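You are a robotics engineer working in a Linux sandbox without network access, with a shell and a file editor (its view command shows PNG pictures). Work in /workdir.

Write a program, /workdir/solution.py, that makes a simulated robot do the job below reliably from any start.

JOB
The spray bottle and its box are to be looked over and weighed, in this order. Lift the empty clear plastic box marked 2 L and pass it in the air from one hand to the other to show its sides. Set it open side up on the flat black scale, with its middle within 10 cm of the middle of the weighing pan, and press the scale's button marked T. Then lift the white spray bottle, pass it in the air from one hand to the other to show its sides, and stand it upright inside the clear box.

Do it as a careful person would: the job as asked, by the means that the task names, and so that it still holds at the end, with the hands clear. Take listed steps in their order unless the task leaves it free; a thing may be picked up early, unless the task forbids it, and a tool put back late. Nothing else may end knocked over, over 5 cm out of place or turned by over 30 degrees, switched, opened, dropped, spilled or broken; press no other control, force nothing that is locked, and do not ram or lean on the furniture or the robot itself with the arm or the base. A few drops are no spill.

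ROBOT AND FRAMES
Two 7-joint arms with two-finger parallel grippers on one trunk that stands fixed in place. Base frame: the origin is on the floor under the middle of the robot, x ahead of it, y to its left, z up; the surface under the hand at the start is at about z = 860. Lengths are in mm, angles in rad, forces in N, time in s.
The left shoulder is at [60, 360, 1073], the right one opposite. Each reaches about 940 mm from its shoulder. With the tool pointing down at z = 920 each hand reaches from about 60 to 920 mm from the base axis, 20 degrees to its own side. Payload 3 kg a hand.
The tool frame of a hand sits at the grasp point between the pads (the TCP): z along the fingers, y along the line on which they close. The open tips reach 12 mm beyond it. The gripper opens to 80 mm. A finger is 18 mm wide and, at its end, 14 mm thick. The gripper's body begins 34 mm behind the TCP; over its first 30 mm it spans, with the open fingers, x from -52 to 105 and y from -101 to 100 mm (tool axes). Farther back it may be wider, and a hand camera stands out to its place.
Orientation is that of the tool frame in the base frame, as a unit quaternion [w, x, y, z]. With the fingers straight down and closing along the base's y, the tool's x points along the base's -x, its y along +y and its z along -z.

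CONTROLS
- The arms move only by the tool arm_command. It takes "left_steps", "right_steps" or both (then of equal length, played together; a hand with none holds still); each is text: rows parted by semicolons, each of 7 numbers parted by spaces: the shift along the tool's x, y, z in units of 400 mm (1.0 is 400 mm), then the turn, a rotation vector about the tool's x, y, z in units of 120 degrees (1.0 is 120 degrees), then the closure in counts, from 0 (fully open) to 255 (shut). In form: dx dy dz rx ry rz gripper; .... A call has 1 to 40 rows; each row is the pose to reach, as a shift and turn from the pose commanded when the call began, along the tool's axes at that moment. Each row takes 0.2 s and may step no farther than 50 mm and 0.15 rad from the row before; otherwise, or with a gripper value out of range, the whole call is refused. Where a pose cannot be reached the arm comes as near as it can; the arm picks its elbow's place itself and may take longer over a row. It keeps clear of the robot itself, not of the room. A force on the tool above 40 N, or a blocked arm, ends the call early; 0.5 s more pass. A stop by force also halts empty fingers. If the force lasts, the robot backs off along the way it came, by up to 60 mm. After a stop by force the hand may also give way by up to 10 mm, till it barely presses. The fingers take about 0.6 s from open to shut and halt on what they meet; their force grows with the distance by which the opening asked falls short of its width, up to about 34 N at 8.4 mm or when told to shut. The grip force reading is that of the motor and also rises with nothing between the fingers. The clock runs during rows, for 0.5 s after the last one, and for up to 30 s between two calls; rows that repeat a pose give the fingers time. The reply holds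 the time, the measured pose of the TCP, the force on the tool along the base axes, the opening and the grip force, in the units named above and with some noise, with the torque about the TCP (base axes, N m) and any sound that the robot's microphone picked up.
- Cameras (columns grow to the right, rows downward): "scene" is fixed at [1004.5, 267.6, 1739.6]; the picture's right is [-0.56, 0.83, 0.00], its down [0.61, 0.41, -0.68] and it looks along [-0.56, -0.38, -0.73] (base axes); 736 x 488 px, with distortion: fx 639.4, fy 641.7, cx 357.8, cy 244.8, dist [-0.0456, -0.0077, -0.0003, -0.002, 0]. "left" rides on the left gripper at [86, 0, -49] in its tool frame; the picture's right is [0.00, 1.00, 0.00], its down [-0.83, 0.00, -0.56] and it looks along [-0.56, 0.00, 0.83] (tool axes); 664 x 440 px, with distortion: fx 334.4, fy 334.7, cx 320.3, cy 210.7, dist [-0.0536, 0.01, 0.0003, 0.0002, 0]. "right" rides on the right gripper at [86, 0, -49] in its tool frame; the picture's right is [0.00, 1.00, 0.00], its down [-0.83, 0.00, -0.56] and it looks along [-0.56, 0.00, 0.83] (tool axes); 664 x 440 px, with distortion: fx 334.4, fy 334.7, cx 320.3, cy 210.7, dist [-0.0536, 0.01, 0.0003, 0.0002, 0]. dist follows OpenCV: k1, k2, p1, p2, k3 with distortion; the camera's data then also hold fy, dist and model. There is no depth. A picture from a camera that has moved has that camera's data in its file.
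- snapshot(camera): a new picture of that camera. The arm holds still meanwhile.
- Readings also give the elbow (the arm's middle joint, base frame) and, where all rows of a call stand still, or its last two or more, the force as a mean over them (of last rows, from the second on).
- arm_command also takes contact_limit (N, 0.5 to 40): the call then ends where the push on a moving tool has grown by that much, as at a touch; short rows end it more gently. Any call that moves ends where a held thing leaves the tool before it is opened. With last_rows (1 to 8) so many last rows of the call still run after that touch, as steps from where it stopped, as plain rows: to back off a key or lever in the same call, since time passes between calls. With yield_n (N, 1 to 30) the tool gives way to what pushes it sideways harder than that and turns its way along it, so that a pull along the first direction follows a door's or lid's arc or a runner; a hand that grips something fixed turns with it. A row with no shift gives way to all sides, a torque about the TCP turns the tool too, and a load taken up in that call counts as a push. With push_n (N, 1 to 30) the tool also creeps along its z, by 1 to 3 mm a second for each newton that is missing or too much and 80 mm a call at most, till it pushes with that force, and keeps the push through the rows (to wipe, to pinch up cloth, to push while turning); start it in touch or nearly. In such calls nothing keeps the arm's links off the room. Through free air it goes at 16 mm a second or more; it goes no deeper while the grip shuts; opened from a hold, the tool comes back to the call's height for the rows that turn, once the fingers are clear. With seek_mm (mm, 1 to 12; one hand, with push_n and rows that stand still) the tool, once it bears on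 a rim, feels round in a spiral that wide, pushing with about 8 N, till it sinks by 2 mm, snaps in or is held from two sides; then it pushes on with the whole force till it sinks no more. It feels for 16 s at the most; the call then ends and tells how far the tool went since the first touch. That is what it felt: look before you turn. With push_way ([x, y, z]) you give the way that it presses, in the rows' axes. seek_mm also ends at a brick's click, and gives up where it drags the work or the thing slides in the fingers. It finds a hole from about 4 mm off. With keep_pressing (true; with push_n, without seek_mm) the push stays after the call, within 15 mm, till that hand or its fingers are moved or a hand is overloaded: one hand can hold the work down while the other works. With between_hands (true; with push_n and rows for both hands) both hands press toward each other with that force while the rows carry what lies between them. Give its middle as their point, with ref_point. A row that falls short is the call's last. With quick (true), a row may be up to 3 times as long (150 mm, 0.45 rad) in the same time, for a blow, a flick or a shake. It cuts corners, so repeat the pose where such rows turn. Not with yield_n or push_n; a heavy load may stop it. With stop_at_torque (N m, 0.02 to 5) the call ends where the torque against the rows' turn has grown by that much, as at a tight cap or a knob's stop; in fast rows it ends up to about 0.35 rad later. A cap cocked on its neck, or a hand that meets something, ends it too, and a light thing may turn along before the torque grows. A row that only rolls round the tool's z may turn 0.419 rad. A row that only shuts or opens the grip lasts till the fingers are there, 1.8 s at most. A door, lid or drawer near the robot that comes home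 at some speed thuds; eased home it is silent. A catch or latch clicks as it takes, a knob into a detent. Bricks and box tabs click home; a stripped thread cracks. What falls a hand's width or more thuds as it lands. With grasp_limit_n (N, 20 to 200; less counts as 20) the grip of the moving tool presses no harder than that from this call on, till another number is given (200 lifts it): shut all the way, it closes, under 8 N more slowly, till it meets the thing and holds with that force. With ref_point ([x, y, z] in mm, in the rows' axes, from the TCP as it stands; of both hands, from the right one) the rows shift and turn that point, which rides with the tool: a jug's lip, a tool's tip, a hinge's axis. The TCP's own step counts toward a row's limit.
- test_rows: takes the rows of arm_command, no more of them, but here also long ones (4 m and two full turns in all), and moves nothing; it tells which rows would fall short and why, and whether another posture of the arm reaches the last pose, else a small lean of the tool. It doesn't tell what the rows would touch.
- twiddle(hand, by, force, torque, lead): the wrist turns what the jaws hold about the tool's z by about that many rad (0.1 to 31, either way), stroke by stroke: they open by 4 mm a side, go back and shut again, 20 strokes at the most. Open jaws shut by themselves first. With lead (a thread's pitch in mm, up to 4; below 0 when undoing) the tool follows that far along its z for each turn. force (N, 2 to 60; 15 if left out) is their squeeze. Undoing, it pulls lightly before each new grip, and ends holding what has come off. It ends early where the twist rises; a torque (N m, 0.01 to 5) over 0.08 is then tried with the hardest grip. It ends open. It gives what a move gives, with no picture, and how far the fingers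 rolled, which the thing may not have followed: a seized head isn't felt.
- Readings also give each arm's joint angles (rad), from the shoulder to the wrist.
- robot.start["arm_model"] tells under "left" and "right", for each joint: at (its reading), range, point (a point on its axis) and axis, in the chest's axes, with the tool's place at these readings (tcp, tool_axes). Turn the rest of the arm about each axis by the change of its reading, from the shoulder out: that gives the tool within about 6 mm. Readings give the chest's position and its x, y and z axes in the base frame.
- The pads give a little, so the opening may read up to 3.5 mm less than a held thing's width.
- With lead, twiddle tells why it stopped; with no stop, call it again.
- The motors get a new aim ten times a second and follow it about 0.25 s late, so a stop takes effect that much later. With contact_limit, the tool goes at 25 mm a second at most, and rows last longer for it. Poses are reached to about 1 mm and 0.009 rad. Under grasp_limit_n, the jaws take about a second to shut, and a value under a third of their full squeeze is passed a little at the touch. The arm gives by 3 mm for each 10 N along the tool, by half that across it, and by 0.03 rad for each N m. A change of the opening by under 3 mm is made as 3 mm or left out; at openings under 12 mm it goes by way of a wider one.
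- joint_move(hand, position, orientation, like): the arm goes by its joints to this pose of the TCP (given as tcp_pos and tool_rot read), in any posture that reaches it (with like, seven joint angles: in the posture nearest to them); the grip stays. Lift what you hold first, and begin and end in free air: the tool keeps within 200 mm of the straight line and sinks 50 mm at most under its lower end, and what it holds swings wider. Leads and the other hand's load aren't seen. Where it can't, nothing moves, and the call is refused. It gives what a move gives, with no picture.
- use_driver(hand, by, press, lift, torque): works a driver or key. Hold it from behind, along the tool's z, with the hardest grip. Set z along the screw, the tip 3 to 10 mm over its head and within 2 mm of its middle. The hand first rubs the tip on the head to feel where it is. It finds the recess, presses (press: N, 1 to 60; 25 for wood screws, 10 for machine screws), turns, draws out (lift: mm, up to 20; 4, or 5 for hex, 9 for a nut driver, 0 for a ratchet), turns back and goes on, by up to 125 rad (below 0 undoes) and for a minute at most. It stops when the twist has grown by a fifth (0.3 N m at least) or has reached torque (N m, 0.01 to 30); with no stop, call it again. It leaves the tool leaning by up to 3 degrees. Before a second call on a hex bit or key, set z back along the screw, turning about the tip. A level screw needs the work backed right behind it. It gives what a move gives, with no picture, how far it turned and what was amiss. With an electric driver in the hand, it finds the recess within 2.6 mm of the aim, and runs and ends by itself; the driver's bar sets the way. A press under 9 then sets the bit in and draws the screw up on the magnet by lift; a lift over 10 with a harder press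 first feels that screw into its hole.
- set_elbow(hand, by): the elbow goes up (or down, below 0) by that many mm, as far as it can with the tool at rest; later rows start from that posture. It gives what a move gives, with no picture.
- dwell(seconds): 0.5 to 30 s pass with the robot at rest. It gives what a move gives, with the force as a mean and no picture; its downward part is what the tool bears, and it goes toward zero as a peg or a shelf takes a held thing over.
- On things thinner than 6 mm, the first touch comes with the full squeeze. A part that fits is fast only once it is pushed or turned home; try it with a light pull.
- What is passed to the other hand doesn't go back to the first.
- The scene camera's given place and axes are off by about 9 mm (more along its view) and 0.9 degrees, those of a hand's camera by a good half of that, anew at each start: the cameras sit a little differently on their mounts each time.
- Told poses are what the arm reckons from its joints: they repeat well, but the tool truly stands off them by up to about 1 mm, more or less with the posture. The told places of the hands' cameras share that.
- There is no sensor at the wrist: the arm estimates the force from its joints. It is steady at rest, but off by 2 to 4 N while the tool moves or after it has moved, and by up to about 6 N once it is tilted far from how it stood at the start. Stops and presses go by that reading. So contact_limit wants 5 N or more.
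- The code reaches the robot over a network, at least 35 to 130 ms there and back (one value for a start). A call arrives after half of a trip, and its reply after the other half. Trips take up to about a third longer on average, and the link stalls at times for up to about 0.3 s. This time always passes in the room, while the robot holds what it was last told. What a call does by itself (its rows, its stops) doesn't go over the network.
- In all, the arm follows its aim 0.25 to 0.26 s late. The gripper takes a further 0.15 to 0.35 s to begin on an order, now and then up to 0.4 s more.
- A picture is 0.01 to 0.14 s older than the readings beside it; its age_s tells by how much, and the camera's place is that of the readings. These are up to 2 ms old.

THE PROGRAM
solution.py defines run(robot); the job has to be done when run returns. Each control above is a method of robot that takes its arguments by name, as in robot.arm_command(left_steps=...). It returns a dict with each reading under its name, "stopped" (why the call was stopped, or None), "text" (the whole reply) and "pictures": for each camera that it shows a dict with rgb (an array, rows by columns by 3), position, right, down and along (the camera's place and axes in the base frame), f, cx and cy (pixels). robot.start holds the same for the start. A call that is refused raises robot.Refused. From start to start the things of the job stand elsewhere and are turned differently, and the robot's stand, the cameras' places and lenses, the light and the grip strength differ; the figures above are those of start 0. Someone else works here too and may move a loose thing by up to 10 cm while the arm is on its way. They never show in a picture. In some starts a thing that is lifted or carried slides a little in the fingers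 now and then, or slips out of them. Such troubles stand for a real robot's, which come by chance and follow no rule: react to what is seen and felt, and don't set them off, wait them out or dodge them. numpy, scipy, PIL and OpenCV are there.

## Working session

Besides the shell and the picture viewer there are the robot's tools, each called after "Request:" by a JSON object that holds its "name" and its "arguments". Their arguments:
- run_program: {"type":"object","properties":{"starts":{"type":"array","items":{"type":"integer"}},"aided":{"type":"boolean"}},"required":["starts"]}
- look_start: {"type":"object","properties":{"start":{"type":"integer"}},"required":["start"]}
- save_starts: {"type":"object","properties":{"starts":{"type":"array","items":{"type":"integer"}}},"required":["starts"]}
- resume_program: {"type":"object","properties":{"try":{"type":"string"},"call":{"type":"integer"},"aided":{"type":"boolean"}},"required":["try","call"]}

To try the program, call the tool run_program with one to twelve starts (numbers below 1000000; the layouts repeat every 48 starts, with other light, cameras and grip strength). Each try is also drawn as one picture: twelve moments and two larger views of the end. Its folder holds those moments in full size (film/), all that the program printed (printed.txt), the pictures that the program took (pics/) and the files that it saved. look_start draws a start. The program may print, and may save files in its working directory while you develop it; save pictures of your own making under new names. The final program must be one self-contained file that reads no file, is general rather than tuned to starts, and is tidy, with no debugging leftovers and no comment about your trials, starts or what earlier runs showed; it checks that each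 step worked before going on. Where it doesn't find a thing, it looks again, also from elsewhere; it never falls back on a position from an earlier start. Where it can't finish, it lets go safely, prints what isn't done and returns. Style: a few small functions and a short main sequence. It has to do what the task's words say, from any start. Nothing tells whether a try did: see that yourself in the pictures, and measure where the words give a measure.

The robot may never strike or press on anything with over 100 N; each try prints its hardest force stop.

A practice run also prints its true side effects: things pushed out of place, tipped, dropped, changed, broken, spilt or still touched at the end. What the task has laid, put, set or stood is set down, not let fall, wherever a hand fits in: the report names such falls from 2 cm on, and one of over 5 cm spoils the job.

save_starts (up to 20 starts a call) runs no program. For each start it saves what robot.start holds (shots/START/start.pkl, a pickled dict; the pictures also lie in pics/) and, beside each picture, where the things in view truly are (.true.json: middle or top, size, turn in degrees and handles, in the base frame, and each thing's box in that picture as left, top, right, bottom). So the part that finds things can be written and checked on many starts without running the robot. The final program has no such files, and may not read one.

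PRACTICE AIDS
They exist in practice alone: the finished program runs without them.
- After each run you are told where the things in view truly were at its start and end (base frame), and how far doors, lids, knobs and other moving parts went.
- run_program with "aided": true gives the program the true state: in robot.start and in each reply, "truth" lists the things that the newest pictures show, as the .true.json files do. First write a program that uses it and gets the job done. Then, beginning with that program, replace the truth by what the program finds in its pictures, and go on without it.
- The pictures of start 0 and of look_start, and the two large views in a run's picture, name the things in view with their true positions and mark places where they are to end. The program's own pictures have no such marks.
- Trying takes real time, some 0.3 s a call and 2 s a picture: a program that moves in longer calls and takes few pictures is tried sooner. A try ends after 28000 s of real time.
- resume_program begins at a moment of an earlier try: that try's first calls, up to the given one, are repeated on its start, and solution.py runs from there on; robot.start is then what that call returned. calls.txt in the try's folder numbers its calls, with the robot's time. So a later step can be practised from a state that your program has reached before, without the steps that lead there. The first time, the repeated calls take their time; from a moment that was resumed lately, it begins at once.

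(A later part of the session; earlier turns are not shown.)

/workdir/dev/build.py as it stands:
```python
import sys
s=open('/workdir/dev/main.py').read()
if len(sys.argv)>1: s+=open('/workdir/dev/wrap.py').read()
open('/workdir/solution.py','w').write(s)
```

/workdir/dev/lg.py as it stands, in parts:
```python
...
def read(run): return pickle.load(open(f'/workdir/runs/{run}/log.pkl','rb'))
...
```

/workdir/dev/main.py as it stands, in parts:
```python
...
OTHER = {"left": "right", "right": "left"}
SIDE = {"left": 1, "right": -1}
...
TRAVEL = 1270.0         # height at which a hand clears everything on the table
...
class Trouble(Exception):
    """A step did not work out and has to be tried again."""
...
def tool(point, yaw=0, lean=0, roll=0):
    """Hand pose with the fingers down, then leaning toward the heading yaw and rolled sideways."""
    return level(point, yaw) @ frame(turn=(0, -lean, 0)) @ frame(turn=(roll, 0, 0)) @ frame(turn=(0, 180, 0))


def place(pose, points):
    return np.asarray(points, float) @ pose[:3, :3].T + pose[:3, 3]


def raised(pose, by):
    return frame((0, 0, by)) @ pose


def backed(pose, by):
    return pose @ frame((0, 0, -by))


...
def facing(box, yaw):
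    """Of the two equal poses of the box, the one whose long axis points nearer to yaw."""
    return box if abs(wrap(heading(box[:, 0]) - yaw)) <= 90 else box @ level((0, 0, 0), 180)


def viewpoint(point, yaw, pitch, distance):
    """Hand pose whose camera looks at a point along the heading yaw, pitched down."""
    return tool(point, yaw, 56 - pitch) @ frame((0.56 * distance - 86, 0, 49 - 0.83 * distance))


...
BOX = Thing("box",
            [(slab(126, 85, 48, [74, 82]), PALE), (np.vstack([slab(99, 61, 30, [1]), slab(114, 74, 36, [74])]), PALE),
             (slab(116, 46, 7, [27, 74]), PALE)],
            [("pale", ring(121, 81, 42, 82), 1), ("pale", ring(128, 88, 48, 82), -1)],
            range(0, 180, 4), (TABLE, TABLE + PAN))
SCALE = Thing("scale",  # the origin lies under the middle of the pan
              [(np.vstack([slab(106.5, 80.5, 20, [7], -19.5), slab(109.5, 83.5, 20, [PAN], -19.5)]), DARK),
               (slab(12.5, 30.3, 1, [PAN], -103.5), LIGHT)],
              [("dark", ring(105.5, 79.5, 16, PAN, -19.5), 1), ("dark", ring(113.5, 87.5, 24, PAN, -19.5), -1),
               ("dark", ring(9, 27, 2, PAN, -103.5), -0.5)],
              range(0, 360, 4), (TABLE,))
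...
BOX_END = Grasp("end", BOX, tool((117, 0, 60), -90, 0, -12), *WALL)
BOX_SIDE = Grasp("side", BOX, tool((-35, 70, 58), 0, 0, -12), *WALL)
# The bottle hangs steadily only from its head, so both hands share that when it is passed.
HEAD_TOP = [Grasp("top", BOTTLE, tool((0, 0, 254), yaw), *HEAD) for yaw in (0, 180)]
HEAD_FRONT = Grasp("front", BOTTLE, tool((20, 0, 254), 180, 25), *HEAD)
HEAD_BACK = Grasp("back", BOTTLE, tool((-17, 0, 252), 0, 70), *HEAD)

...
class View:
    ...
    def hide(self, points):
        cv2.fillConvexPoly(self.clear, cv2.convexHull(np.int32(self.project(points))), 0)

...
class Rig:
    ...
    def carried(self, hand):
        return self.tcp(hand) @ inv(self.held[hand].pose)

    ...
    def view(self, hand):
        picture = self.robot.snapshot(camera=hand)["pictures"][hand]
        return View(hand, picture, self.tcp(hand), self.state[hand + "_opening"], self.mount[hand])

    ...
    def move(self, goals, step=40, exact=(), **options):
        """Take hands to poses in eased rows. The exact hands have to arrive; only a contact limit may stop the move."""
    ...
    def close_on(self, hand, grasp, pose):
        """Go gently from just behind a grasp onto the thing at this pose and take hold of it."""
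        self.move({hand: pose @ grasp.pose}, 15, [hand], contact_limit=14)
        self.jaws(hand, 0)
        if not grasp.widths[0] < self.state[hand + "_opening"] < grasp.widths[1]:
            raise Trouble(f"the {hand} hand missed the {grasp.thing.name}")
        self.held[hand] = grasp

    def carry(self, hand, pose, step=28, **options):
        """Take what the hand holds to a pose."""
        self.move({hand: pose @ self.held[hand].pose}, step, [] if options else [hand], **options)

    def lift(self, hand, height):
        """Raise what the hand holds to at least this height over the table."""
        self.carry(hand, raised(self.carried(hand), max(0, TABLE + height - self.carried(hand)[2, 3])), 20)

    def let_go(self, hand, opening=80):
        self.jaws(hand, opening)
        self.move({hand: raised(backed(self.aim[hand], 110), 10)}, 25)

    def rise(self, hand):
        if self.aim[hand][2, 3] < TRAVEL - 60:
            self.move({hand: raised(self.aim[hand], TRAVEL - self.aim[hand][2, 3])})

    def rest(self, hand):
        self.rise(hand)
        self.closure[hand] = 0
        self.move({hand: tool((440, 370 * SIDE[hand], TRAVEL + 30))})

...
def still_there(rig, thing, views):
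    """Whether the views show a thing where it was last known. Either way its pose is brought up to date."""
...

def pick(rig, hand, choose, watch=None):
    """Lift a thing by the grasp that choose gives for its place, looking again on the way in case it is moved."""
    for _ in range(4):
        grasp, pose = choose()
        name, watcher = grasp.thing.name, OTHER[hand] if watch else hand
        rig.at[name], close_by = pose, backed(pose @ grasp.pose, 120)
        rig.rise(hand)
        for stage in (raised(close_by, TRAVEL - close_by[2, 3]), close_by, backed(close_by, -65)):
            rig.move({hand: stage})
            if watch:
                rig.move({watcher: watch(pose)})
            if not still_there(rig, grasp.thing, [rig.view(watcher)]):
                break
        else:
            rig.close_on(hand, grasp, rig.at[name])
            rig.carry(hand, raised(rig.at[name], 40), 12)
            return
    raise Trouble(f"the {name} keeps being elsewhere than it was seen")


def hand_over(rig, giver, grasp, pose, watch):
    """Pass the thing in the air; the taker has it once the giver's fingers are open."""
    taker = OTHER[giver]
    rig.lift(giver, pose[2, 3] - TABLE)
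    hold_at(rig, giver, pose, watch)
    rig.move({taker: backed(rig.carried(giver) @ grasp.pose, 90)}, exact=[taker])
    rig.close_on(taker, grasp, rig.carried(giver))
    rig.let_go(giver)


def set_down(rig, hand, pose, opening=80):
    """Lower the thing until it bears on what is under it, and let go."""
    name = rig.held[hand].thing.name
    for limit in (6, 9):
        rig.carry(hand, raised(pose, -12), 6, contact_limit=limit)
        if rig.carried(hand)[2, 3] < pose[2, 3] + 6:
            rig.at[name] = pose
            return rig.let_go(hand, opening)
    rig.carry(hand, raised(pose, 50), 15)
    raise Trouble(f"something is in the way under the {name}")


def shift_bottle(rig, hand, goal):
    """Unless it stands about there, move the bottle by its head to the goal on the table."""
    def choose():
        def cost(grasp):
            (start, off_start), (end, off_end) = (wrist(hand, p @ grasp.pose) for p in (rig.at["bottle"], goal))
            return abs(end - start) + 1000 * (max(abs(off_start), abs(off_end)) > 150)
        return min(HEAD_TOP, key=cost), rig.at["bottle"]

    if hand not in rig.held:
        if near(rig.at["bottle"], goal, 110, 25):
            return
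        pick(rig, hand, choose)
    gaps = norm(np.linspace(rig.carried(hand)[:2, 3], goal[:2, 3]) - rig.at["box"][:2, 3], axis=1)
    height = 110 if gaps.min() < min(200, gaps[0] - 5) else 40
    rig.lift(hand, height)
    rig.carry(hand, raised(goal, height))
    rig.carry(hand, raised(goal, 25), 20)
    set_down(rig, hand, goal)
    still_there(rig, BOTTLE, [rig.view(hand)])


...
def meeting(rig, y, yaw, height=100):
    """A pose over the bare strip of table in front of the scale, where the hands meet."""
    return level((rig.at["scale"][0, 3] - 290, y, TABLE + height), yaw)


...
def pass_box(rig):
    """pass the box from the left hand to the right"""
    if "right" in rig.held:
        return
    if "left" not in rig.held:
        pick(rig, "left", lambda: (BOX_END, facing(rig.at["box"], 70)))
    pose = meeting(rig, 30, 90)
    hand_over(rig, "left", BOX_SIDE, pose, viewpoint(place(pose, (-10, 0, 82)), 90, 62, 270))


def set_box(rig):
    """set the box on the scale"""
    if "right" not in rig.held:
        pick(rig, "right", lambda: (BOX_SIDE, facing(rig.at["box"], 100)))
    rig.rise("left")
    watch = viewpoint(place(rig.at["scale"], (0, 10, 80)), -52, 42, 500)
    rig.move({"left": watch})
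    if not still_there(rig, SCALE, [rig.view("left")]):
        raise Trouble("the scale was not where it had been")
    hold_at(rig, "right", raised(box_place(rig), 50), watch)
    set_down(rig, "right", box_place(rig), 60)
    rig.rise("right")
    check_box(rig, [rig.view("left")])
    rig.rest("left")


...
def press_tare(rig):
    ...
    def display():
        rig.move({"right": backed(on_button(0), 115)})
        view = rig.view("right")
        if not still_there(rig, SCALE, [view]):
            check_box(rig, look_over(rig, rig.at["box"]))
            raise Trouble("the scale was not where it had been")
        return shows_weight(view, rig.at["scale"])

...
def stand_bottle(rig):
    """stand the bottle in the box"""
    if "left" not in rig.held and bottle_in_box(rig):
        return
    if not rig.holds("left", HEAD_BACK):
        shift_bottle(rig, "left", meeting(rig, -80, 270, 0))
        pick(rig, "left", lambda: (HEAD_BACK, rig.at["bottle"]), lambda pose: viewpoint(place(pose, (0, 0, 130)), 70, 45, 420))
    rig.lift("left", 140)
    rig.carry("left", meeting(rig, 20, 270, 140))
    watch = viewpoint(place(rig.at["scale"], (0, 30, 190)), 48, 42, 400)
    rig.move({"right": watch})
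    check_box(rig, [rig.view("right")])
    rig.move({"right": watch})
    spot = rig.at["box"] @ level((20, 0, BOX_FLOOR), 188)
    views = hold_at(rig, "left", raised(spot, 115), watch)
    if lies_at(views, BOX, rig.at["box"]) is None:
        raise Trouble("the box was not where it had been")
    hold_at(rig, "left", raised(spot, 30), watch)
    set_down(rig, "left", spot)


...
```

View /workdir/out/a.png

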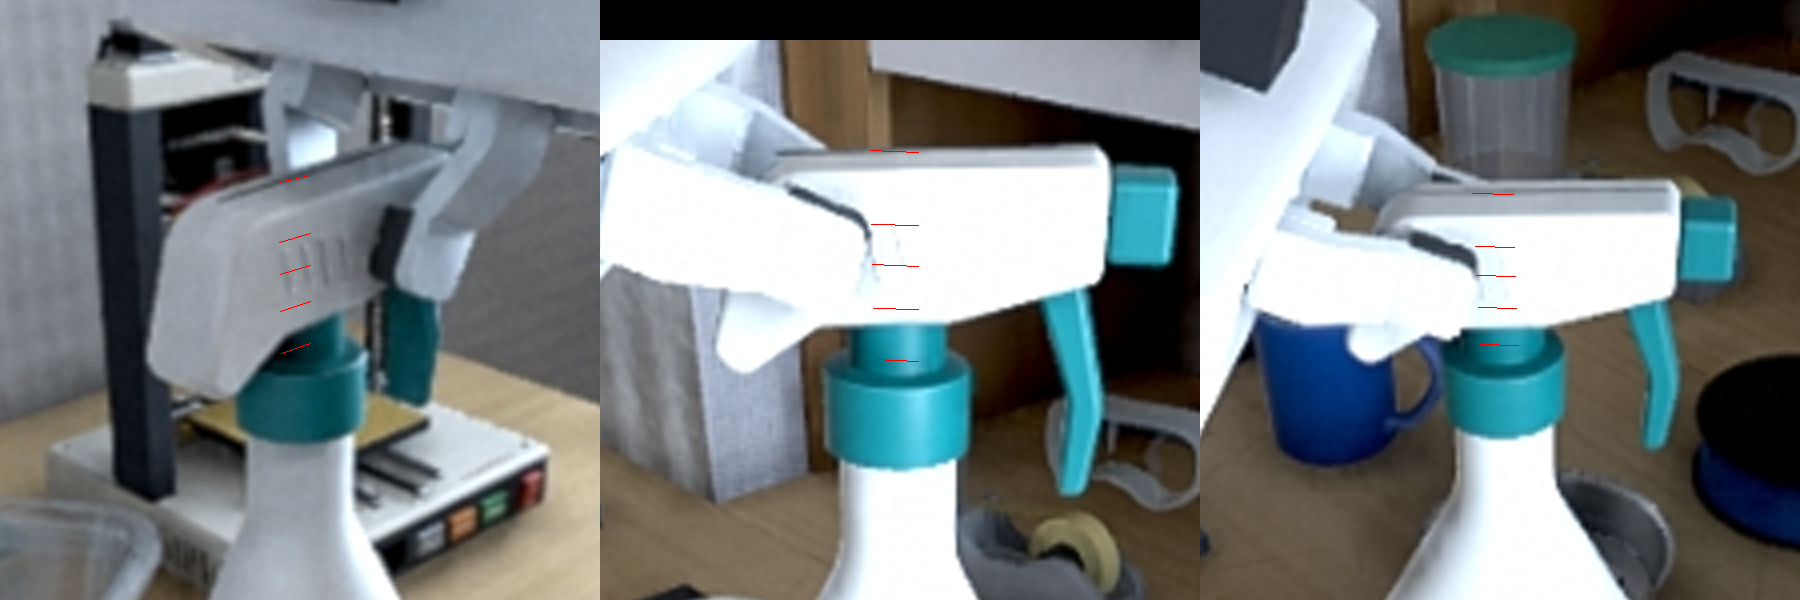

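```bash
cd /workdir && python3 - <<'E'
s=open('dev/main.py').read()
def rep(a,b):
    global s
    assert s.count(a)==1,(a,s.count(a)); s=s.replace(a,b)
def block(start,end,new):
    global s
    i=s.index(start); j=s.index(end,i); s=s[:i]+new+s[j:]
rep("tool((0, 0, 254), yaw)","tool((0, 0, 246), yaw)")
rep("tool((20, 0, 254), 180, 25)","tool((19, 0, 251), 180, 25)")
rep("tool((-17, 0, 252), 0, 70)","tool((-17, 0, 249), 0, 70)")
block("def pick(rig","def hand_over(",'''def pick(rig, hand, choose, watched=False):
    """Lift a thing by the grasp that choose gives for its place, looking again on the way in case it is moved.

    A pick is watched by the other hand where the hand's own camera cannot take in the whole thing.
    """
    watcher = OTHER[hand] if watched else hand
    for yaw in (70, 90, 50, 80):
        grasp, pose = choose()
        name, close_by = grasp.thing.name, backed(pose @ grasp.pose, 120)
        rig.at[name], watch = pose, viewpoint(place(pose, (0, 0, 100)), yaw * SIDE[hand], 45, 450)
        rig.rise(hand)
        for stage in (raised(close_by, TRAVEL - close_by[2, 3]), close_by, backed(close_by, -65)):
            rig.move({hand: stage, watcher: watch} if watched else {hand: stage})
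            if not still_there(rig, grasp.thing, [rig.view(watcher)]):
                break
        else:
            rig.close_on(hand, grasp, rig.at[name])
            rig.carry(hand, raised(rig.at[name], 45), 12)
            return rig.rest(OTHER[hand])
    raise Trouble(f"the {name} keeps being elsewhere than it was seen")


''')
block("def set_down(rig","def shift_bottle(",'''def set_down(rig, hand, pose, opening=80):
    """Lower the thing until it bears on what is under it, and let go. It bears early if it has slid in the fingers."""
    name = rig.held[hand].thing.name
    for limit, early in ((6, 6), (9, 32)):
        rig.carry(hand, raised(pose, -12), 6, contact_limit=limit)
        if rig.carried(hand)[2, 3] < pose[2, 3] + early:
            rig.at[name] = pose
            return rig.let_go(hand, opening)
    rig.carry(hand, raised(rig.carried(hand), 40), 15)
    raise Trouble(f"something is in the way under the {name}")


''')
rep('''    height = 110 if gaps.min() < min(200, gaps[0] - 5) else 40
    rig.lift(hand, height)
    rig.carry(hand, raised(goal, height))
    rig.carry(hand, raised(goal, 25), 20)
''','''    height = 125 if gaps.min() < min(200, gaps[0] - 5) else 45
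    rig.lift(hand, height)
    rig.carry(hand, raised(goal, height))
    rig.carry(hand, raised(goal, 45), 20)
''')
rep('''pick(rig, "left", lambda: (BOX_END, facing(rig.at["box"], 70)))''','''pick(rig, "left", lambda: (BOX_END, facing(rig.at["box"], 70)), watched=True)''')
rep('''pick(rig, "right", lambda: (BOX_SIDE, facing(rig.at["box"], 100)))''','''pick(rig, "right", lambda: (BOX_SIDE, facing(rig.at["box"], 100)), watched=True)''')
rep('''(HEAD_BACK, rig.at["bottle"]), lambda pose: viewpoint(place(pose, (0, 0, 130)), 70, 45, 420))''','''(HEAD_BACK, rig.at["bottle"]), watched=True)''')
rep('''        view = rig.view("right")
        if not still_there(rig, SCALE, [view]):''','''        view = rig.view("right")
        view.hide(place(rig.at["box"], BOX.parts[1][0]))
        if not still_there(rig, SCALE, [view]):''')
open('dev/main.py','w').write(s)
E
python3 dev/build.py dev && python3 -c "import solution"; grep -n "def check_hold" -A14 dev/main.py | head -5
```

```text
543:def check_hold(rig, hand):
544-    """Measure with the other hand's camera how the thing sits in the fingers now."""
545-    grasp, views = rig.held[hand], [rig.view(OTHER[hand])]
546-    for slack in (1, (3, 1, 3, 1, 4, 1)):
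547-        pose, backing, _ = fit(views, grasp.thing, rig.carried(hand), np.multiply(grasp.play, slack), rig.tcp(hand))
```

```bash
cd /workdir && python3 - <<'E'
s=open('dev/main.py').read()
def rep(a,b):
    global s
    assert s.count(a)==1,(a,s.count(a)); s=s.replace(a,b)
rep('''    watcher = OTHER[hand] if watched else hand
    for yaw''','''    watcher = OTHER[hand] if watched else hand
    rig.rise(watcher)
    for yaw''')
rep('''    """set the box on the scale"""
''','''    """set the box on the scale"""
    if "left" in rig.held:
        shift_bottle(rig, "left", meeting(rig, -80, 270, 0))
''')
open('dev/main.py','w').write(s)
E
python3 dev/build.py dev && python3 -c "import solution"
```

```text
(no output)
```

Request:
{"name": "run_program", "arguments": {"starts": [57,65,66,67,68,69,70,71,72,73], "aided": true}}

```text
start 57: the program ran to its end; ended at 212 s after 102 calls; force stops 0; side effects: none; picture: runs/016_start57/film.png
truly, at the start (base frame, mm): finished parts box middle [545.0, 81.0, 901.0], turned 71.0 degrees; bench scale pan top [833.0, -150.0, 878.0], turned -90.0 degrees; bench scale tare button middle [729.0, -205.0, 879.0], slid to -0.0 (shut 0.0, open 2.0); spray bottle middle [459.0, -155.0, 995.0], turned -70.0 degrees; tray top [545.0, 81.0, 864.0], turned 71.0 degrees; spray bottle trigger middle [446.0, -120.0, 1085.0], turned to -0.0 degrees (shut 0.0, open 20.0); printed peg middle [720.0, 155.0, 875.0], turned -90.0 degrees; thick printed peg middle [705.0, 105.0, 875.0], turned -90.0 degrees; index card middle [730.0, 285.0, 861.0], turned -94.0 degrees; printed hook middle [801.0, 121.0, 864.0], turned -65.0 degrees; printed hook middle [731.0, 34.0, 864.0], turned -140.0 degrees; printed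 base plate middle [835.0, 265.0, 866.0], turned -86.0 degrees; print head middle [941.0, -451.0, 1080.0], slid to 90.0 (shut 0.0, open 100.0); printed test cube middle [810.0, 15.0, 870.0], turned -75.0 degrees; filament scrap middle [733.0, -278.0, 861.0], turned -60.0 degrees; index card middle [735.0, 435.0, 861.0], turned -87.0 degrees
truly, at the end (base frame, mm): finished parts box middle [834.0, -116.0, 919.0], turned 126.0 degrees; bench scale pan top [833.0, -150.0, 878.0], turned -90.0 degrees; bench scale tare button middle [729.0, -205.0, 879.0], slid to -0.0 (shut 0.0, open 2.0); spray bottle middle [819.0, -100.0, 1017.0], turned 135.0 degrees; tray top [834.0, -116.0, 882.0], turned 126.0 degrees
truly, parts that move: bench scale tare button slides from 0 (shut) to 2 (open) mm: -0 at the start, -0 to 2 on the way, -0 at the end; spray bottle trigger turns from 0 (shut) to 20 (open) degrees: -0 at the start, -0 to -0 on the way, -0 at the end; print head slides from 0 (shut) to 100 (open) mm: 90 at the start, 90 to 90 on the way, 90 at the end; printer file button slides from 0 (shut) to 2 (open) mm: -0 at the start, -0 to -0 on the way, -0 at the end; printer spool turns from 0 (shut) to 360 (open) degrees: -0 at the start, -0 to -0 on the way, -0 at the end; printer heat button slides from 0 (shut) to 2 (open) mm: -0 at the start, -0 to -0 on the way, -0 at the end; printer print button slides from 0 (shut) to 2 (open) mm: -0 at the start, -0 to -0 on the way, -0 at the end; printer power switch turns from -11 (shut) to 11 (open) degrees: -11 at the start, -11 to -11 on the way, -11 at the end

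start 65: the program ran to its end; ended at 216 s after 106 calls; force stops 0; side effects: none; picture: runs/016_start65/film.png
truly, at the start (base frame, mm): finished parts box middle [564.0, 198.0, 901.0], turned -102.0 degrees; bench scale pan top [833.0, -150.0, 878.0], turned -90.0 degrees; bench scale tare button middle [729.0, -205.0, 879.0], slid to -0.0 (shut 0.0, open 2.0); spray bottle middle [525.0, -319.0, 995.0], turned -39.0 degrees; tray top [564.0, 198.0, 864.0], turned -102.0 degrees; spray bottle trigger middle [496.0, -296.0, 1085.0], turned to -0.0 degrees (shut 0.0, open 20.0); filament scrap middle [733.0, -278.0, 861.0], turned -60.0 degrees; printer file button middle [802.0, -444.0, 889.0], slid to -0.0 (shut 0.0, open 2.0); printer heat button middle [802.0, -476.0, 889.0], slid to -0.0 (shut 0.0, open 2.0); printer print button middle [802.0, -508.0, 889.0], slid to -0.0 (shut 0.0, open 2.0); print head middle [941.0, -452.0, 1080.0], slid to 90.0 (shut 0.0, open 100.0); printer power switch middle [801.0, -548.0, 888.0], turned to -11.0 degrees (shut -11.0, open 11.0); bench scale middle [815.0, -150.0, 869.0], turned -90.0 degrees; thick printed peg middle [705.0, 105.0, 875.0], turned -90.0 degrees; printed peg middle [720.0, 155.0, 875.0], turned -90.0 degrees; print bed middle [920.0, -450.0, 933.0], slid to 0.0 (shut -32.0, open 32.0)
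truly, at the end (base frame, mm): finished parts box middle [838.0, -122.0, 919.0], turned -54.0 degrees; bench scale pan top [833.0, -150.0, 878.0], turned -90.0 degrees; bench scale tare button middle [729.0, -205.0, 879.0], slid to -0.0 (shut 0.0, open 2.0); spray bottle middle [825.0, -108.0, 1017.0], turned 134.0 degrees; tray top [838.0, -122.0, 882.0], turned -54.0 degrees
truly, parts that move: bench scale tare button slides from 0 (shut) to 2 (open) mm: -0 at the start, -0 to 2 on the way, -0 at the end; spray bottle trigger turns from 0 (shut) to 20 (open) degrees: -0 at the start, -0 to -0 on the way, -0 at the end; printer file button slides from 0 (shut) to 2 (open) mm: -0 at the start, -0 to -0 on the way, -0 at the end; printer heat button slides from 0 (shut) to 2 (open) mm: -0 at the start, -0 to -0 on the way, -0 at the end; printer print button slides from 0 (shut) to 2 (open) mm: -0 at the start, -0 to -0 on the way, -0 at the end; print head slides from 0 (shut) to 100 (open) mm: 90 at the start, 90 to 90 on the way, 90 at the end; printer power switch turns from -11 (shut) to 11 (open) degrees: -11 at the start, -11 to -11 on the way, -11 at the end; print bed slides from -32 (shut) to 32 (open) mm: 0 at the start, 0 to 0 on the way, 0 at the end

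start 66: the program ran to its end; ended at 209 s after 100 calls; force stops 0; side effects: none; picture: runs/016_start66/film.png
truly, at the start (base frame, mm): finished parts box middle [516.0, 159.0, 901.0], turned 94.0 degrees; bench scale pan top [833.0, -150.0, 878.0], turned -90.0 degrees; bench scale tare button middle [729.0, -205.0, 879.0], slid to -0.0 (shut 0.0, open 2.0); spray bottle middle [472.0, -276.0, 995.0], turned 144.0 degrees; tray top [516.0, 159.0, 864.0], turned 94.0 degrees; spray bottle trigger middle [502.0, -298.0, 1085.0], turned to -0.0 degrees (shut 0.0, open 20.0); thick printed peg middle [705.0, 105.0, 875.0], turned -90.0 degrees; printed peg middle [720.0, 155.0, 875.0], turned -90.0 degrees; index card middle [730.0, 285.0, 861.0], turned -94.0 degrees; printed hook middle [731.0, 34.0, 864.0], turned -140.0 degrees; printed hook middle [801.0, 121.0, 864.0], turned -65.0 degrees; printed base plate middle [835.0, 265.0, 866.0], turned -86.0 degrees; printed test cube middle [810.0, 15.0, 870.0], turned -75.0 degrees
truly, at the end (base frame, mm): finished parts box middle [840.0, -122.0, 919.0], turned 125.0 degrees; bench scale pan top [833.0, -150.0, 878.0], turned -90.0 degrees; bench scale tare button middle [729.0, -205.0, 879.0], slid to -0.0 (shut 0.0, open 2.0); spray bottle middle [827.0, -105.0, 1017.0], turned 134.0 degrees; tray top [840.0, -122.0, 882.0], turned 125.0 degrees
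truly, parts that move: bench scale tare button slides from 0 (shut) to 2 (open) mm: -0 at the start, -0 to 2 on the way, -0 at the end; spray bottle trigger turns from 0 (shut) to 20 (open) degrees: -0 at the start, -0 to -0 on the way, -0 at the end; printer file button slides from 0 (shut) to 2 (open) mm: -0 at the start, -0 to -0 on the way, -0 at the end; printer heat button slides from 0 (shut) to 2 (open) mm: -0 at the start, -0 to -0 on the way, -0 at the end; printer power switch turns from -11 (shut) to 11 (open) degrees: -11 at the start, -11 to -11 on the way, -11 at the end; printer print button slides from 0 (shut) to 2 (open) mm: -0 at the start, -0 to -0 on the way, -0 at the end; print head slides from 0 (shut) to 100 (open) mm: 90 at the start, 90 to 90 on the way, 90 at the end; print bed slides from -32 (shut) to 32 (open) mm: 0 at the start, 0 to 0 on the way, 0 at the end

start 67: the program ran to its end; ended at 246 s after 116 calls; force stops 0; side effects: none; picture: runs/016_start67/film.png
truly, at the start (base frame, mm): finished parts box middle [442.0, 111.0, 901.0], turned 62.0 degrees; bench scale pan top [733.0, -150.0, 878.0], turned -90.0 degrees; bench scale tare button middle [629.0, -205.0, 879.0], slid to -0.0 (shut 0.0, open 2.0); spray bottle middle [371.0, -162.0, 995.0], turned -27.0 degrees; tray top [442.0, 111.0, 864.0], turned 62.0 degrees; thick printed peg middle [605.0, 105.0, 875.0], turned -90.0 degrees; printed peg middle [620.0, 155.0, 875.0], turned -90.0 degrees; spray bottle trigger middle [338.0, -145.0, 1085.0], turned to -0.0 degrees (shut 0.0, open 20.0); printed hook middle [631.0, 34.0, 864.0], turned -140.0 degrees; printed hook middle [701.0, 121.0, 864.0], turned -65.0 degrees; printed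 test cube middle [710.0, 15.0, 870.0], turned -75.0 degrees; index card middle [630.0, 285.0, 861.0], turned -94.0 degrees; filament scrap middle [633.0, -278.0, 861.0], turned -60.0 degrees; printed base plate middle [735.0, 265.0, 866.0], turned -86.0 degrees; print head middle [841.0, -451.0, 1080.0], slid to 90.0 (shut 0.0, open 100.0); bench scale middle [715.0, -150.0, 869.0], turned -90.0 degrees
truly, at the end (base frame, mm): finished parts box middle [738.0, -118.0, 919.0], turned 126.0 degrees; bench scale pan top [733.0, -150.0, 878.0], turned -90.0 degrees; bench scale tare button middle [629.0, -205.0, 879.0], slid to -0.0 (shut 0.0, open 2.0); spray bottle middle [727.0, -106.0, 1017.0], turned 135.0 degrees; tray top [738.0, -118.0, 882.0], turned 126.0 degrees; spray bottle trigger middle [753.0, -132.0, 1107.0], turned to -0.0 degrees (shut 0.0, open 20.0)
truly, parts that move: bench scale tare button slides from 0 (shut) to 2 (open) mm: -0 at the start, -0 to 2 on the way, -0 at the end; spray bottle trigger turns from 0 (shut) to 20 (open) degrees: -0 at the start, -0 to -0 on the way, -0 at the end; print head slides from 0 (shut) to 100 (open) mm: 90 at the start, 90 to 90 on the way, 90 at the end; printer file button slides from 0 (shut) to 2 (open) mm: -0 at the start, -0 to -0 on the way, -0 at the end; printer spool turns from 0 (shut) to 360 (open) degrees: -0 at the start, -0 to -0 on the way, -0 at the end; printer heat button slides from 0 (shut) to 2 (open) mm: -0 at the start, -0 to -0 on the way, -0 at the end; print bed slides from -32 (shut) to 32 (open) mm: 0 at the start, 0 to 0 on the way, 0 at the end; printer power switch turns from -11 (shut) to 11 (open) degrees: -11 at the start, -11 to -11 on the way, -11 at the end

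start 68: the program ran to its end; ended at 217 s after 104 calls; force stops 0; side effects: none; picture: runs/016_start68/film.png
truly, at the start (base frame, mm): finished parts box middle [486.0, 148.0, 901.0], turned -163.0 degrees; bench scale pan top [783.0, -200.0, 878.0], turned -90.0 degrees; bench scale tare button middle [679.0, -255.0, 879.0], slid to -0.0 (shut 0.0, open 2.0); spray bottle middle [523.0, -235.0, 995.0], turned 160.0 degrees; tray top [486.0, 148.0, 864.0], turned -163.0 degrees; spray bottle trigger middle [558.0, -247.0, 1085.0], turned to -0.0 degrees (shut 0.0, open 20.0); thick printed peg middle [655.0, 55.0, 875.0], turned -90.0 degrees; printed peg middle [670.0, 105.0, 875.0], turned -90.0 degrees; filament scrap middle [683.0, -328.0, 861.0], turned -60.0 degrees; printed hook middle [681.0, -16.0, 864.0], turned -140.0 degrees; index card middle [680.0, 235.0, 861.0], turned -94.0 degrees; printed hook middle [751.0, 71.0, 864.0], turned -65.0 degrees; printer file button middle [752.0, -494.0, 889.0], slid to -0.0 (shut 0.0, open 2.0); printed test cube middle [760.0, -35.0, 870.0], turned -75.0 degrees; printer heat button middle [752.0, -526.0, 889.0], slid to -0.0 (shut 0.0, open 2.0); printed base plate middle [785.0, 215.0, 866.0], turned -86.0 degrees
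truly, at the end (base frame, mm): finished parts box middle [789.0, -169.0, 919.0], turned -54.0 degrees; bench scale pan top [783.0, -200.0, 878.0], turned -90.0 degrees; bench scale tare button middle [679.0, -255.0, 879.0], slid to -0.0 (shut 0.0, open 2.0); spray bottle middle [776.0, -156.0, 1017.0], turned 134.0 degrees; tray top [789.0, -169.0, 882.0], turned -54.0 degrees; spray bottle trigger middle [801.0, -183.0, 1107.0], turned to -0.0 degrees (shut 0.0, open 20.0)
truly, parts that move: bench scale tare button slides from 0 (shut) to 2 (open) mm: -0 at the start, -0 to 2 on the way, -0 at the end; spray bottle trigger turns from 0 (shut) to 20 (open) degrees: -0 at the start, -0 to -0 on the way, -0 at the end; printer file button slides from 0 (shut) to 2 (open) mm: -0 at the start, -0 to -0 on the way, -0 at the end; printer heat button slides from 0 (shut) to 2 (open) mm: -0 at the start, -0 to -0 on the way, -0 at the end; printer print button slides from 0 (shut) to 2 (open) mm: -0 at the start, -0 to -0 on the way, -0 at the end; print head slides from 0 (shut) to 100 (open) mm: 90 at the start, 90 to 90 on the way, 90 at the end; printer power switch turns from -11 (shut) to 11 (open) degrees: -11 at the start, -11 to -11 on the way, -11 at the end; printer spool turns from 0 (shut) to 360 (open) degrees: -0 at the start, -0 to -0 on the way, -0 at the end

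start 69: the program ran to its end; ended at 222 s after 107 calls; force stops 0; side effects: none; picture: runs/016_start69/film.png
truly, at the start (base frame, mm): finished parts box middle [464.0, 47.0, 901.0], turned -82.0 degrees; bench scale pan top [783.0, -150.0, 878.0], turned -90.0 degrees; bench scale tare button middle [679.0, -205.0, 879.0], slid to -0.0 (shut 0.0, open 2.0); spray bottle middle [582.0, -264.0, 995.0], turned -124.0 degrees; tray top [464.0, 47.0, 864.0], turned -82.0 degrees; spray bottle trigger middle [603.0, -234.0, 1085.0], turned to -0.0 degrees (shut 0.0, open 20.0); print head middle [891.0, -451.0, 1080.0], slid to 90.0 (shut 0.0, open 100.0); filament scrap middle [683.0, -278.0, 861.0], turned -60.0 degrees; printer file button middle [752.0, -444.0, 889.0], slid to -0.0 (shut 0.0, open 2.0); thick printed peg middle [655.0, 105.0, 875.0], turned -90.0 degrees; printer heat button middle [752.0, -476.0, 889.0], slid to -0.0 (shut 0.0, open 2.0); printed peg middle [670.0, 155.0, 875.0], turned -90.0 degrees; printer print button middle [752.0, -508.0, 889.0], slid to -0.0 (shut 0.0, open 2.0); printed hook middle [681.0, 34.0, 864.0], turned -140.0 degrees; printer spool middle [958.0, -450.0, 1138.0], turned to -0.0 degrees (shut 0.0, open 360.0); printer power switch middle [751.0, -548.0, 888.0], turned to -11.0 degrees (shut -11.0, open 11.0)
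truly, at the end (base frame, mm): finished parts box middle [790.0, -118.0, 919.0], turned -54.0 degrees; bench scale pan top [783.0, -150.0, 878.0], turned -90.0 degrees; bench scale tare button middle [679.0, -205.0, 879.0], slid to -0.0 (shut 0.0, open 2.0); spray bottle middle [779.0, -103.0, 1017.0], turned 134.0 degrees; tray top [790.0, -118.0, 882.0], turned -54.0 degrees
truly, parts that move: bench scale tare button slides from 0 (shut) to 2 (open) mm: -0 at the start, -0 to 1.3 on the way, -0 at the end; spray bottle trigger turns from 0 (shut) to 20 (open) degrees: -0 at the start, -0 to -0 on the way, -0 at the end; print head slides from 0 (shut) to 100 (open) mm: 90 at the start, 90 to 90 on the way, 90 at the end; printer file button slides from 0 (shut) to 2 (open) mm: -0 at the start, -0 to -0 on the way, -0 at the end; printer heat button slides from 0 (shut) to 2 (open) mm: -0 at the start, -0 to -0 on the way, -0 at the end; printer print button slides from 0 (shut) to 2 (open) mm: -0 at the start, -0 to -0 on the way, -0 at the end; printer spool turns from 0 (shut) to 360 (open) degrees: -0 at the start, -0 to -0 on the way, -0 at the end; printer power switch turns from -11 (shut) to 11 (open) degrees: -11 at the start, -11 to -11 on the way, -11 at the end

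start 70: the program ran to its end; ended at 216 s after 101 calls; force stops 0; side effects: none; picture: runs/016_start70/film.png
truly, at the start (base frame, mm): finished parts box middle [507.0, 375.0, 901.0], turned 85.0 degrees; bench scale pan top [783.0, -100.0, 878.0], turned -90.0 degrees; bench scale tare button middle [679.0, -155.0, 879.0], slid to -0.0 (shut 0.0, open 2.0); spray bottle middle [575.0, -156.0, 995.0], turned -48.0 degrees; tray top [507.0, 375.0, 864.0], turned 85.0 degrees; spray bottle trigger middle [551.0, -129.0, 1085.0], turned to -0.0 degrees (shut 0.0, open 20.0); filament scrap middle [683.0, -228.0, 861.0], turned -60.0 degrees; bench scale middle [765.0, -100.0, 869.0], turned -90.0 degrees; printed peg middle [670.0, 205.0, 875.0], turned -90.0 degrees; printer file button middle [752.0, -394.0, 889.0], slid to -0.0 (shut 0.0, open 2.0); thick printed peg middle [655.0, 155.0, 875.0], turned -90.0 degrees; index card middle [680.0, 335.0, 861.0], turned -94.0 degrees; printer heat button middle [752.0, -426.0, 889.0], slid to -0.0 (shut 0.0, open 2.0); print head middle [891.0, -402.0, 1080.0], slid to 90.0 (shut 0.0, open 100.0); printed hook middle [681.0, 84.0, 864.0], turned -140.0 degrees; printer print button middle [752.0, -458.0, 889.0], slid to -0.0 (shut 0.0, open 2.0)
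truly, at the end (base frame, mm): finished parts box middle [788.0, -69.0, 919.0], turned 126.0 degrees; bench scale pan top [783.0, -100.0, 878.0], turned -90.0 degrees; bench scale tare button middle [679.0, -155.0, 879.0], slid to -0.0 (shut 0.0, open 2.0); spray bottle middle [771.0, -52.0, 1017.0], turned 134.0 degrees; tray top [788.0, -69.0, 882.0], turned 126.0 degrees
truly, parts that move: bench scale tare button slides from 0 (shut) to 2 (open) mm: -0 at the start, -0 to 1 on the way, -0 at the end; spray bottle trigger turns from 0 (shut) to 20 (open) degrees: -0 at the start, -0 to -0 on the way, -0 at the end; printer file button slides from 0 (shut) to 2 (open) mm: -0 at the start, -0 to -0 on the way, -0 at the end; printer heat button slides from 0 (shut) to 2 (open) mm: -0 at the start, -0 to -0 on the way, -0 at the end; print head slides from 0 (shut) to 100 (open) mm: 90 at the start, 90 to 90 on the way, 90 at the end; printer print button slides from 0 (shut) to 2 (open) mm: -0 at the start, -0 to -0 on the way, -0 at the end; printer spool turns from 0 (shut) to 360 (open) degrees: -0 at the start, -0 to -0 on the way, -0 at the end; printer power switch turns from -11 (shut) to 11 (open) degrees: -11 at the start, -11 to -11 on the way, -11 at the end

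start 71: the program ran to its end; ended at 226 s after 108 calls; force stops 0; side effects: none; picture: runs/016_start71/film.png
truly, at the start (base frame, mm): finished parts box middle [471.0, 106.0, 901.0], turned 164.0 degrees; bench scale pan top [783.0, -200.0, 878.0], turned -90.0 degrees; bench scale tare button middle [679.0, -255.0, 879.0], slid to -0.0 (shut 0.0, open 2.0); spray bottle middle [588.0, -349.0, 995.0], turned 95.0 degrees; tray top [471.0, 106.0, 864.0], turned 164.0 degrees; spray bottle trigger middle [591.0, -385.0, 1085.0], turned to -0.0 degrees (shut 0.0, open 20.0); filament scrap middle [683.0, -328.0, 861.0], turned -60.0 degrees; thick printed peg middle [655.0, 55.0, 875.0], turned -90.0 degrees; printed peg middle [670.0, 105.0, 875.0], turned -90.0 degrees; print head middle [891.0, -502.0, 1080.0], slid to 90.0 (shut 0.0, open 100.0); printed hook middle [681.0, -16.0, 864.0], turned -140.0 degrees; printed hook middle [751.0, 71.0, 864.0], turned -65.0 degrees; bench scale middle [765.0, -200.0, 869.0], turned -90.0 degrees; printed test cube middle [760.0, -35.0, 870.0], turned -75.0 degrees; index card middle [680.0, 235.0, 861.0], turned -94.0 degrees; printer spool middle [958.0, -500.0, 1138.0], turned to -0.0 degrees (shut 0.0, open 360.0)
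truly, at the end (base frame, mm): finished parts box middle [788.0, -165.0, 919.0], turned -55.0 degrees; bench scale pan top [783.0, -200.0, 878.0], turned -90.0 degrees; bench scale tare button middle [679.0, -255.0, 879.0], slid to -0.0 (shut 0.0, open 2.0); spray bottle middle [775.0, -149.0, 1017.0], turned 134.0 degrees; tray top [788.0, -165.0, 882.0], turned -55.0 degrees
truly, parts that move: bench scale tare button slides from 0 (shut) to 2 (open) mm: -0 at the start, -0 to 0.9 on the way, -0 at the end; spray bottle trigger turns from 0 (shut) to 20 (open) degrees: -0 at the start, -0 to -0 on the way, -0 at the end; print head slides from 0 (shut) to 100 (open) mm: 90 at the start, 90 to 90 on the way, 90 at the end; printer spool turns from 0 (shut) to 360 (open) degrees: -0 at the start, -0 to -0 on the way, -0 at the end; printer file button slides from 0 (shut) to 2 (open) mm: -0 at the start, -0 to -0 on the way, -0 at the end; print bed slides from -32 (shut) to 32 (open) mm: 0 at the start, 0 to 0 on the way, 0 at the end; printer power switch turns from -11 (shut) to 11 (open) degrees: -11 at the start, -11 to -11 on the way, -11 at the end; printer print button slides from 0 (shut) to 2 (open) mm: -0 at the start, -0 to -0 on the way, -0 at the end

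start 72: the program ran to its end; ended at 212 s after 101 calls; force stops 0; side effects: none; picture: runs/016_start72/film.png
truly, at the start (base frame, mm): finished parts box middle [432.0, 231.0, 901.0], turned -171.0 degrees; bench scale pan top [733.0, -150.0, 878.0], turned -90.0 degrees; bench scale tare button middle [629.0, -205.0, 879.0], slid to -0.0 (shut 0.0, open 2.0); spray bottle middle [441.0, -152.0, 995.0], turned -55.0 degrees; tray top [432.0, 231.0, 864.0], turned -171.0 degrees; spray bottle trigger middle [420.0, -122.0, 1085.0], turned to -0.0 degrees (shut 0.0, open 20.0); index card middle [630.0, 285.0, 861.0], turned -94.0 degrees; printed base plate middle [735.0, 265.0, 866.0], turned -86.0 degrees; printed peg middle [620.0, 155.0, 875.0], turned -90.0 degrees; index card middle [635.0, 435.0, 861.0], turned -87.0 degrees; thick printed peg middle [605.0, 105.0, 875.0], turned -90.0 degrees; printed hook middle [701.0, 121.0, 864.0], turned -65.0 degrees; index card middle [740.0, 430.0, 861.0], turned -97.0 degrees; filament scrap middle [633.0, -278.0, 861.0], turned -60.0 degrees; filament scrap middle [829.0, 349.0, 861.0], turned -110.0 degrees; mug middle [900.0, 240.0, 907.0], turned -60.0 degrees
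truly, at the end (base frame, mm): finished parts box middle [739.0, -120.0, 919.0], turned -55.0 degrees; bench scale pan top [733.0, -150.0, 878.0], turned -90.0 degrees; bench scale tare button middle [629.0, -205.0, 879.0], slid to -0.0 (shut 0.0, open 2.0); spray bottle middle [726.0, -105.0, 1017.0], turned 134.0 degrees; tray top [739.0, -120.0, 882.0], turned -55.0 degrees; spray bottle trigger middle [752.0, -131.0, 1107.0], turned to -0.0 degrees (shut 0.0, open 20.0)
truly, parts that move: bench scale tare button slides from 0 (shut) to 2 (open) mm: -0 at the start, -0 to 1 on the way, -0 at the end; spray bottle trigger turns from 0 (shut) to 20 (open) degrees: -0 at the start, -0 to -0 on the way, -0 at the end; print head slides from 0 (shut) to 100 (open) mm: 90 at the start, 90 to 90 on the way, 90 at the end; printer file button slides from 0 (shut) to 2 (open) mm: -0 at the start, -0 to -0 on the way, -0 at the end; printer spool turns from 0 (shut) to 360 (open) degrees: -0 at the start, -0 to -0 on the way, -0 at the end; printer power switch turns from -11 (shut) to 11 (open) degrees: -11 at the start, -11 to -11 on the way, -11 at the end; printer print button slides from 0 (shut) to 2 (open) mm: -0 at the start, -0 to -0 on the way, -0 at the end; printer heat button slides from 0 (shut) to 2 (open) mm: -0 at the start, -0 to -0 on the way, -0 at the end

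start 73: the program ran to its end; ended at 218 s after 103 calls; force stops 0; side effects: none; picture: runs/016_start73/film.png
truly, at the start (base frame, mm): finished parts box middle [551.0, 286.0, 901.0], turned 115.0 degrees; bench scale pan top [833.0, -150.0, 878.0], turned -90.0 degrees; bench scale tare button middle [729.0, -205.0, 879.0], slid to -0.0 (shut 0.0, open 2.0); spray bottle middle [612.0, -76.0, 995.0], turned -79.0 degrees; tray top [551.0, 286.0, 864.0], turned 115.0 degrees; spray bottle trigger middle [604.0, -40.0, 1085.0], turned to -0.0 degrees (shut 0.0, open 20.0); index card middle [730.0, 285.0, 861.0], turned -94.0 degrees; index card middle [735.0, 435.0, 861.0], turned -87.0 degrees; printed peg middle [720.0, 155.0, 875.0], turned -90.0 degrees; thick printed peg middle [705.0, 105.0, 875.0], turned -90.0 degrees; filament scrap middle [733.0, -278.0, 861.0], turned -60.0 degrees; printed base plate middle [835.0, 265.0, 866.0], turned -86.0 degrees; index card middle [840.0, 430.0, 861.0], turned -97.0 degrees; printed hook middle [801.0, 121.0, 864.0], turned -65.0 degrees; printer file button middle [802.0, -444.0, 889.0], slid to -0.0 (shut 0.0, open 2.0); print head middle [941.0, -451.0, 1080.0], slid to 90.0 (shut 0.0, open 100.0)
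truly, at the end (base frame, mm): finished parts box middle [839.0, -116.0, 919.0], turned 126.0 degrees; bench scale pan top [833.0, -150.0, 878.0], turned -90.0 degrees; bench scale tare button middle [729.0, -205.0, 879.0], slid to -0.0 (shut 0.0, open 2.0); spray bottle middle [824.0, -101.0, 1017.0], turned 134.0 degrees; tray top [839.0, -116.0, 882.0], turned 126.0 degrees
truly, parts that move: bench scale tare button slides from 0 (shut) to 2 (open) mm: -0 at the start, -0 to 1 on the way, -0 at the end; spray bottle trigger turns from 0 (shut) to 20 (open) degrees: -0 at the start, -0 to -0 on the way, -0 at the end; printer file button slides from 0 (shut) to 2 (open) mm: -0 at the start, -0 to -0 on the way, -0 at the end; print head slides from 0 (shut) to 100 (open) mm: 90 at the start, 90 to 90 on the way, 90 at the end; printer heat button slides from 0 (shut) to 2 (open) mm: -0 at the start, -0 to -0 on the way, -0 at the end; printer print button slides from 0 (shut) to 2 (open) mm: -0 at the start, -0 to -0 on the way, -0 at the end; printer power switch turns from -11 (shut) to 11 (open) degrees: -11 at the start, -11 to -11 on the way, -11 at the end; print bed slides from -32 (shut) to 32 (open) mm: 0 at the start, 0 to 0 on the way, 0 at the end
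```

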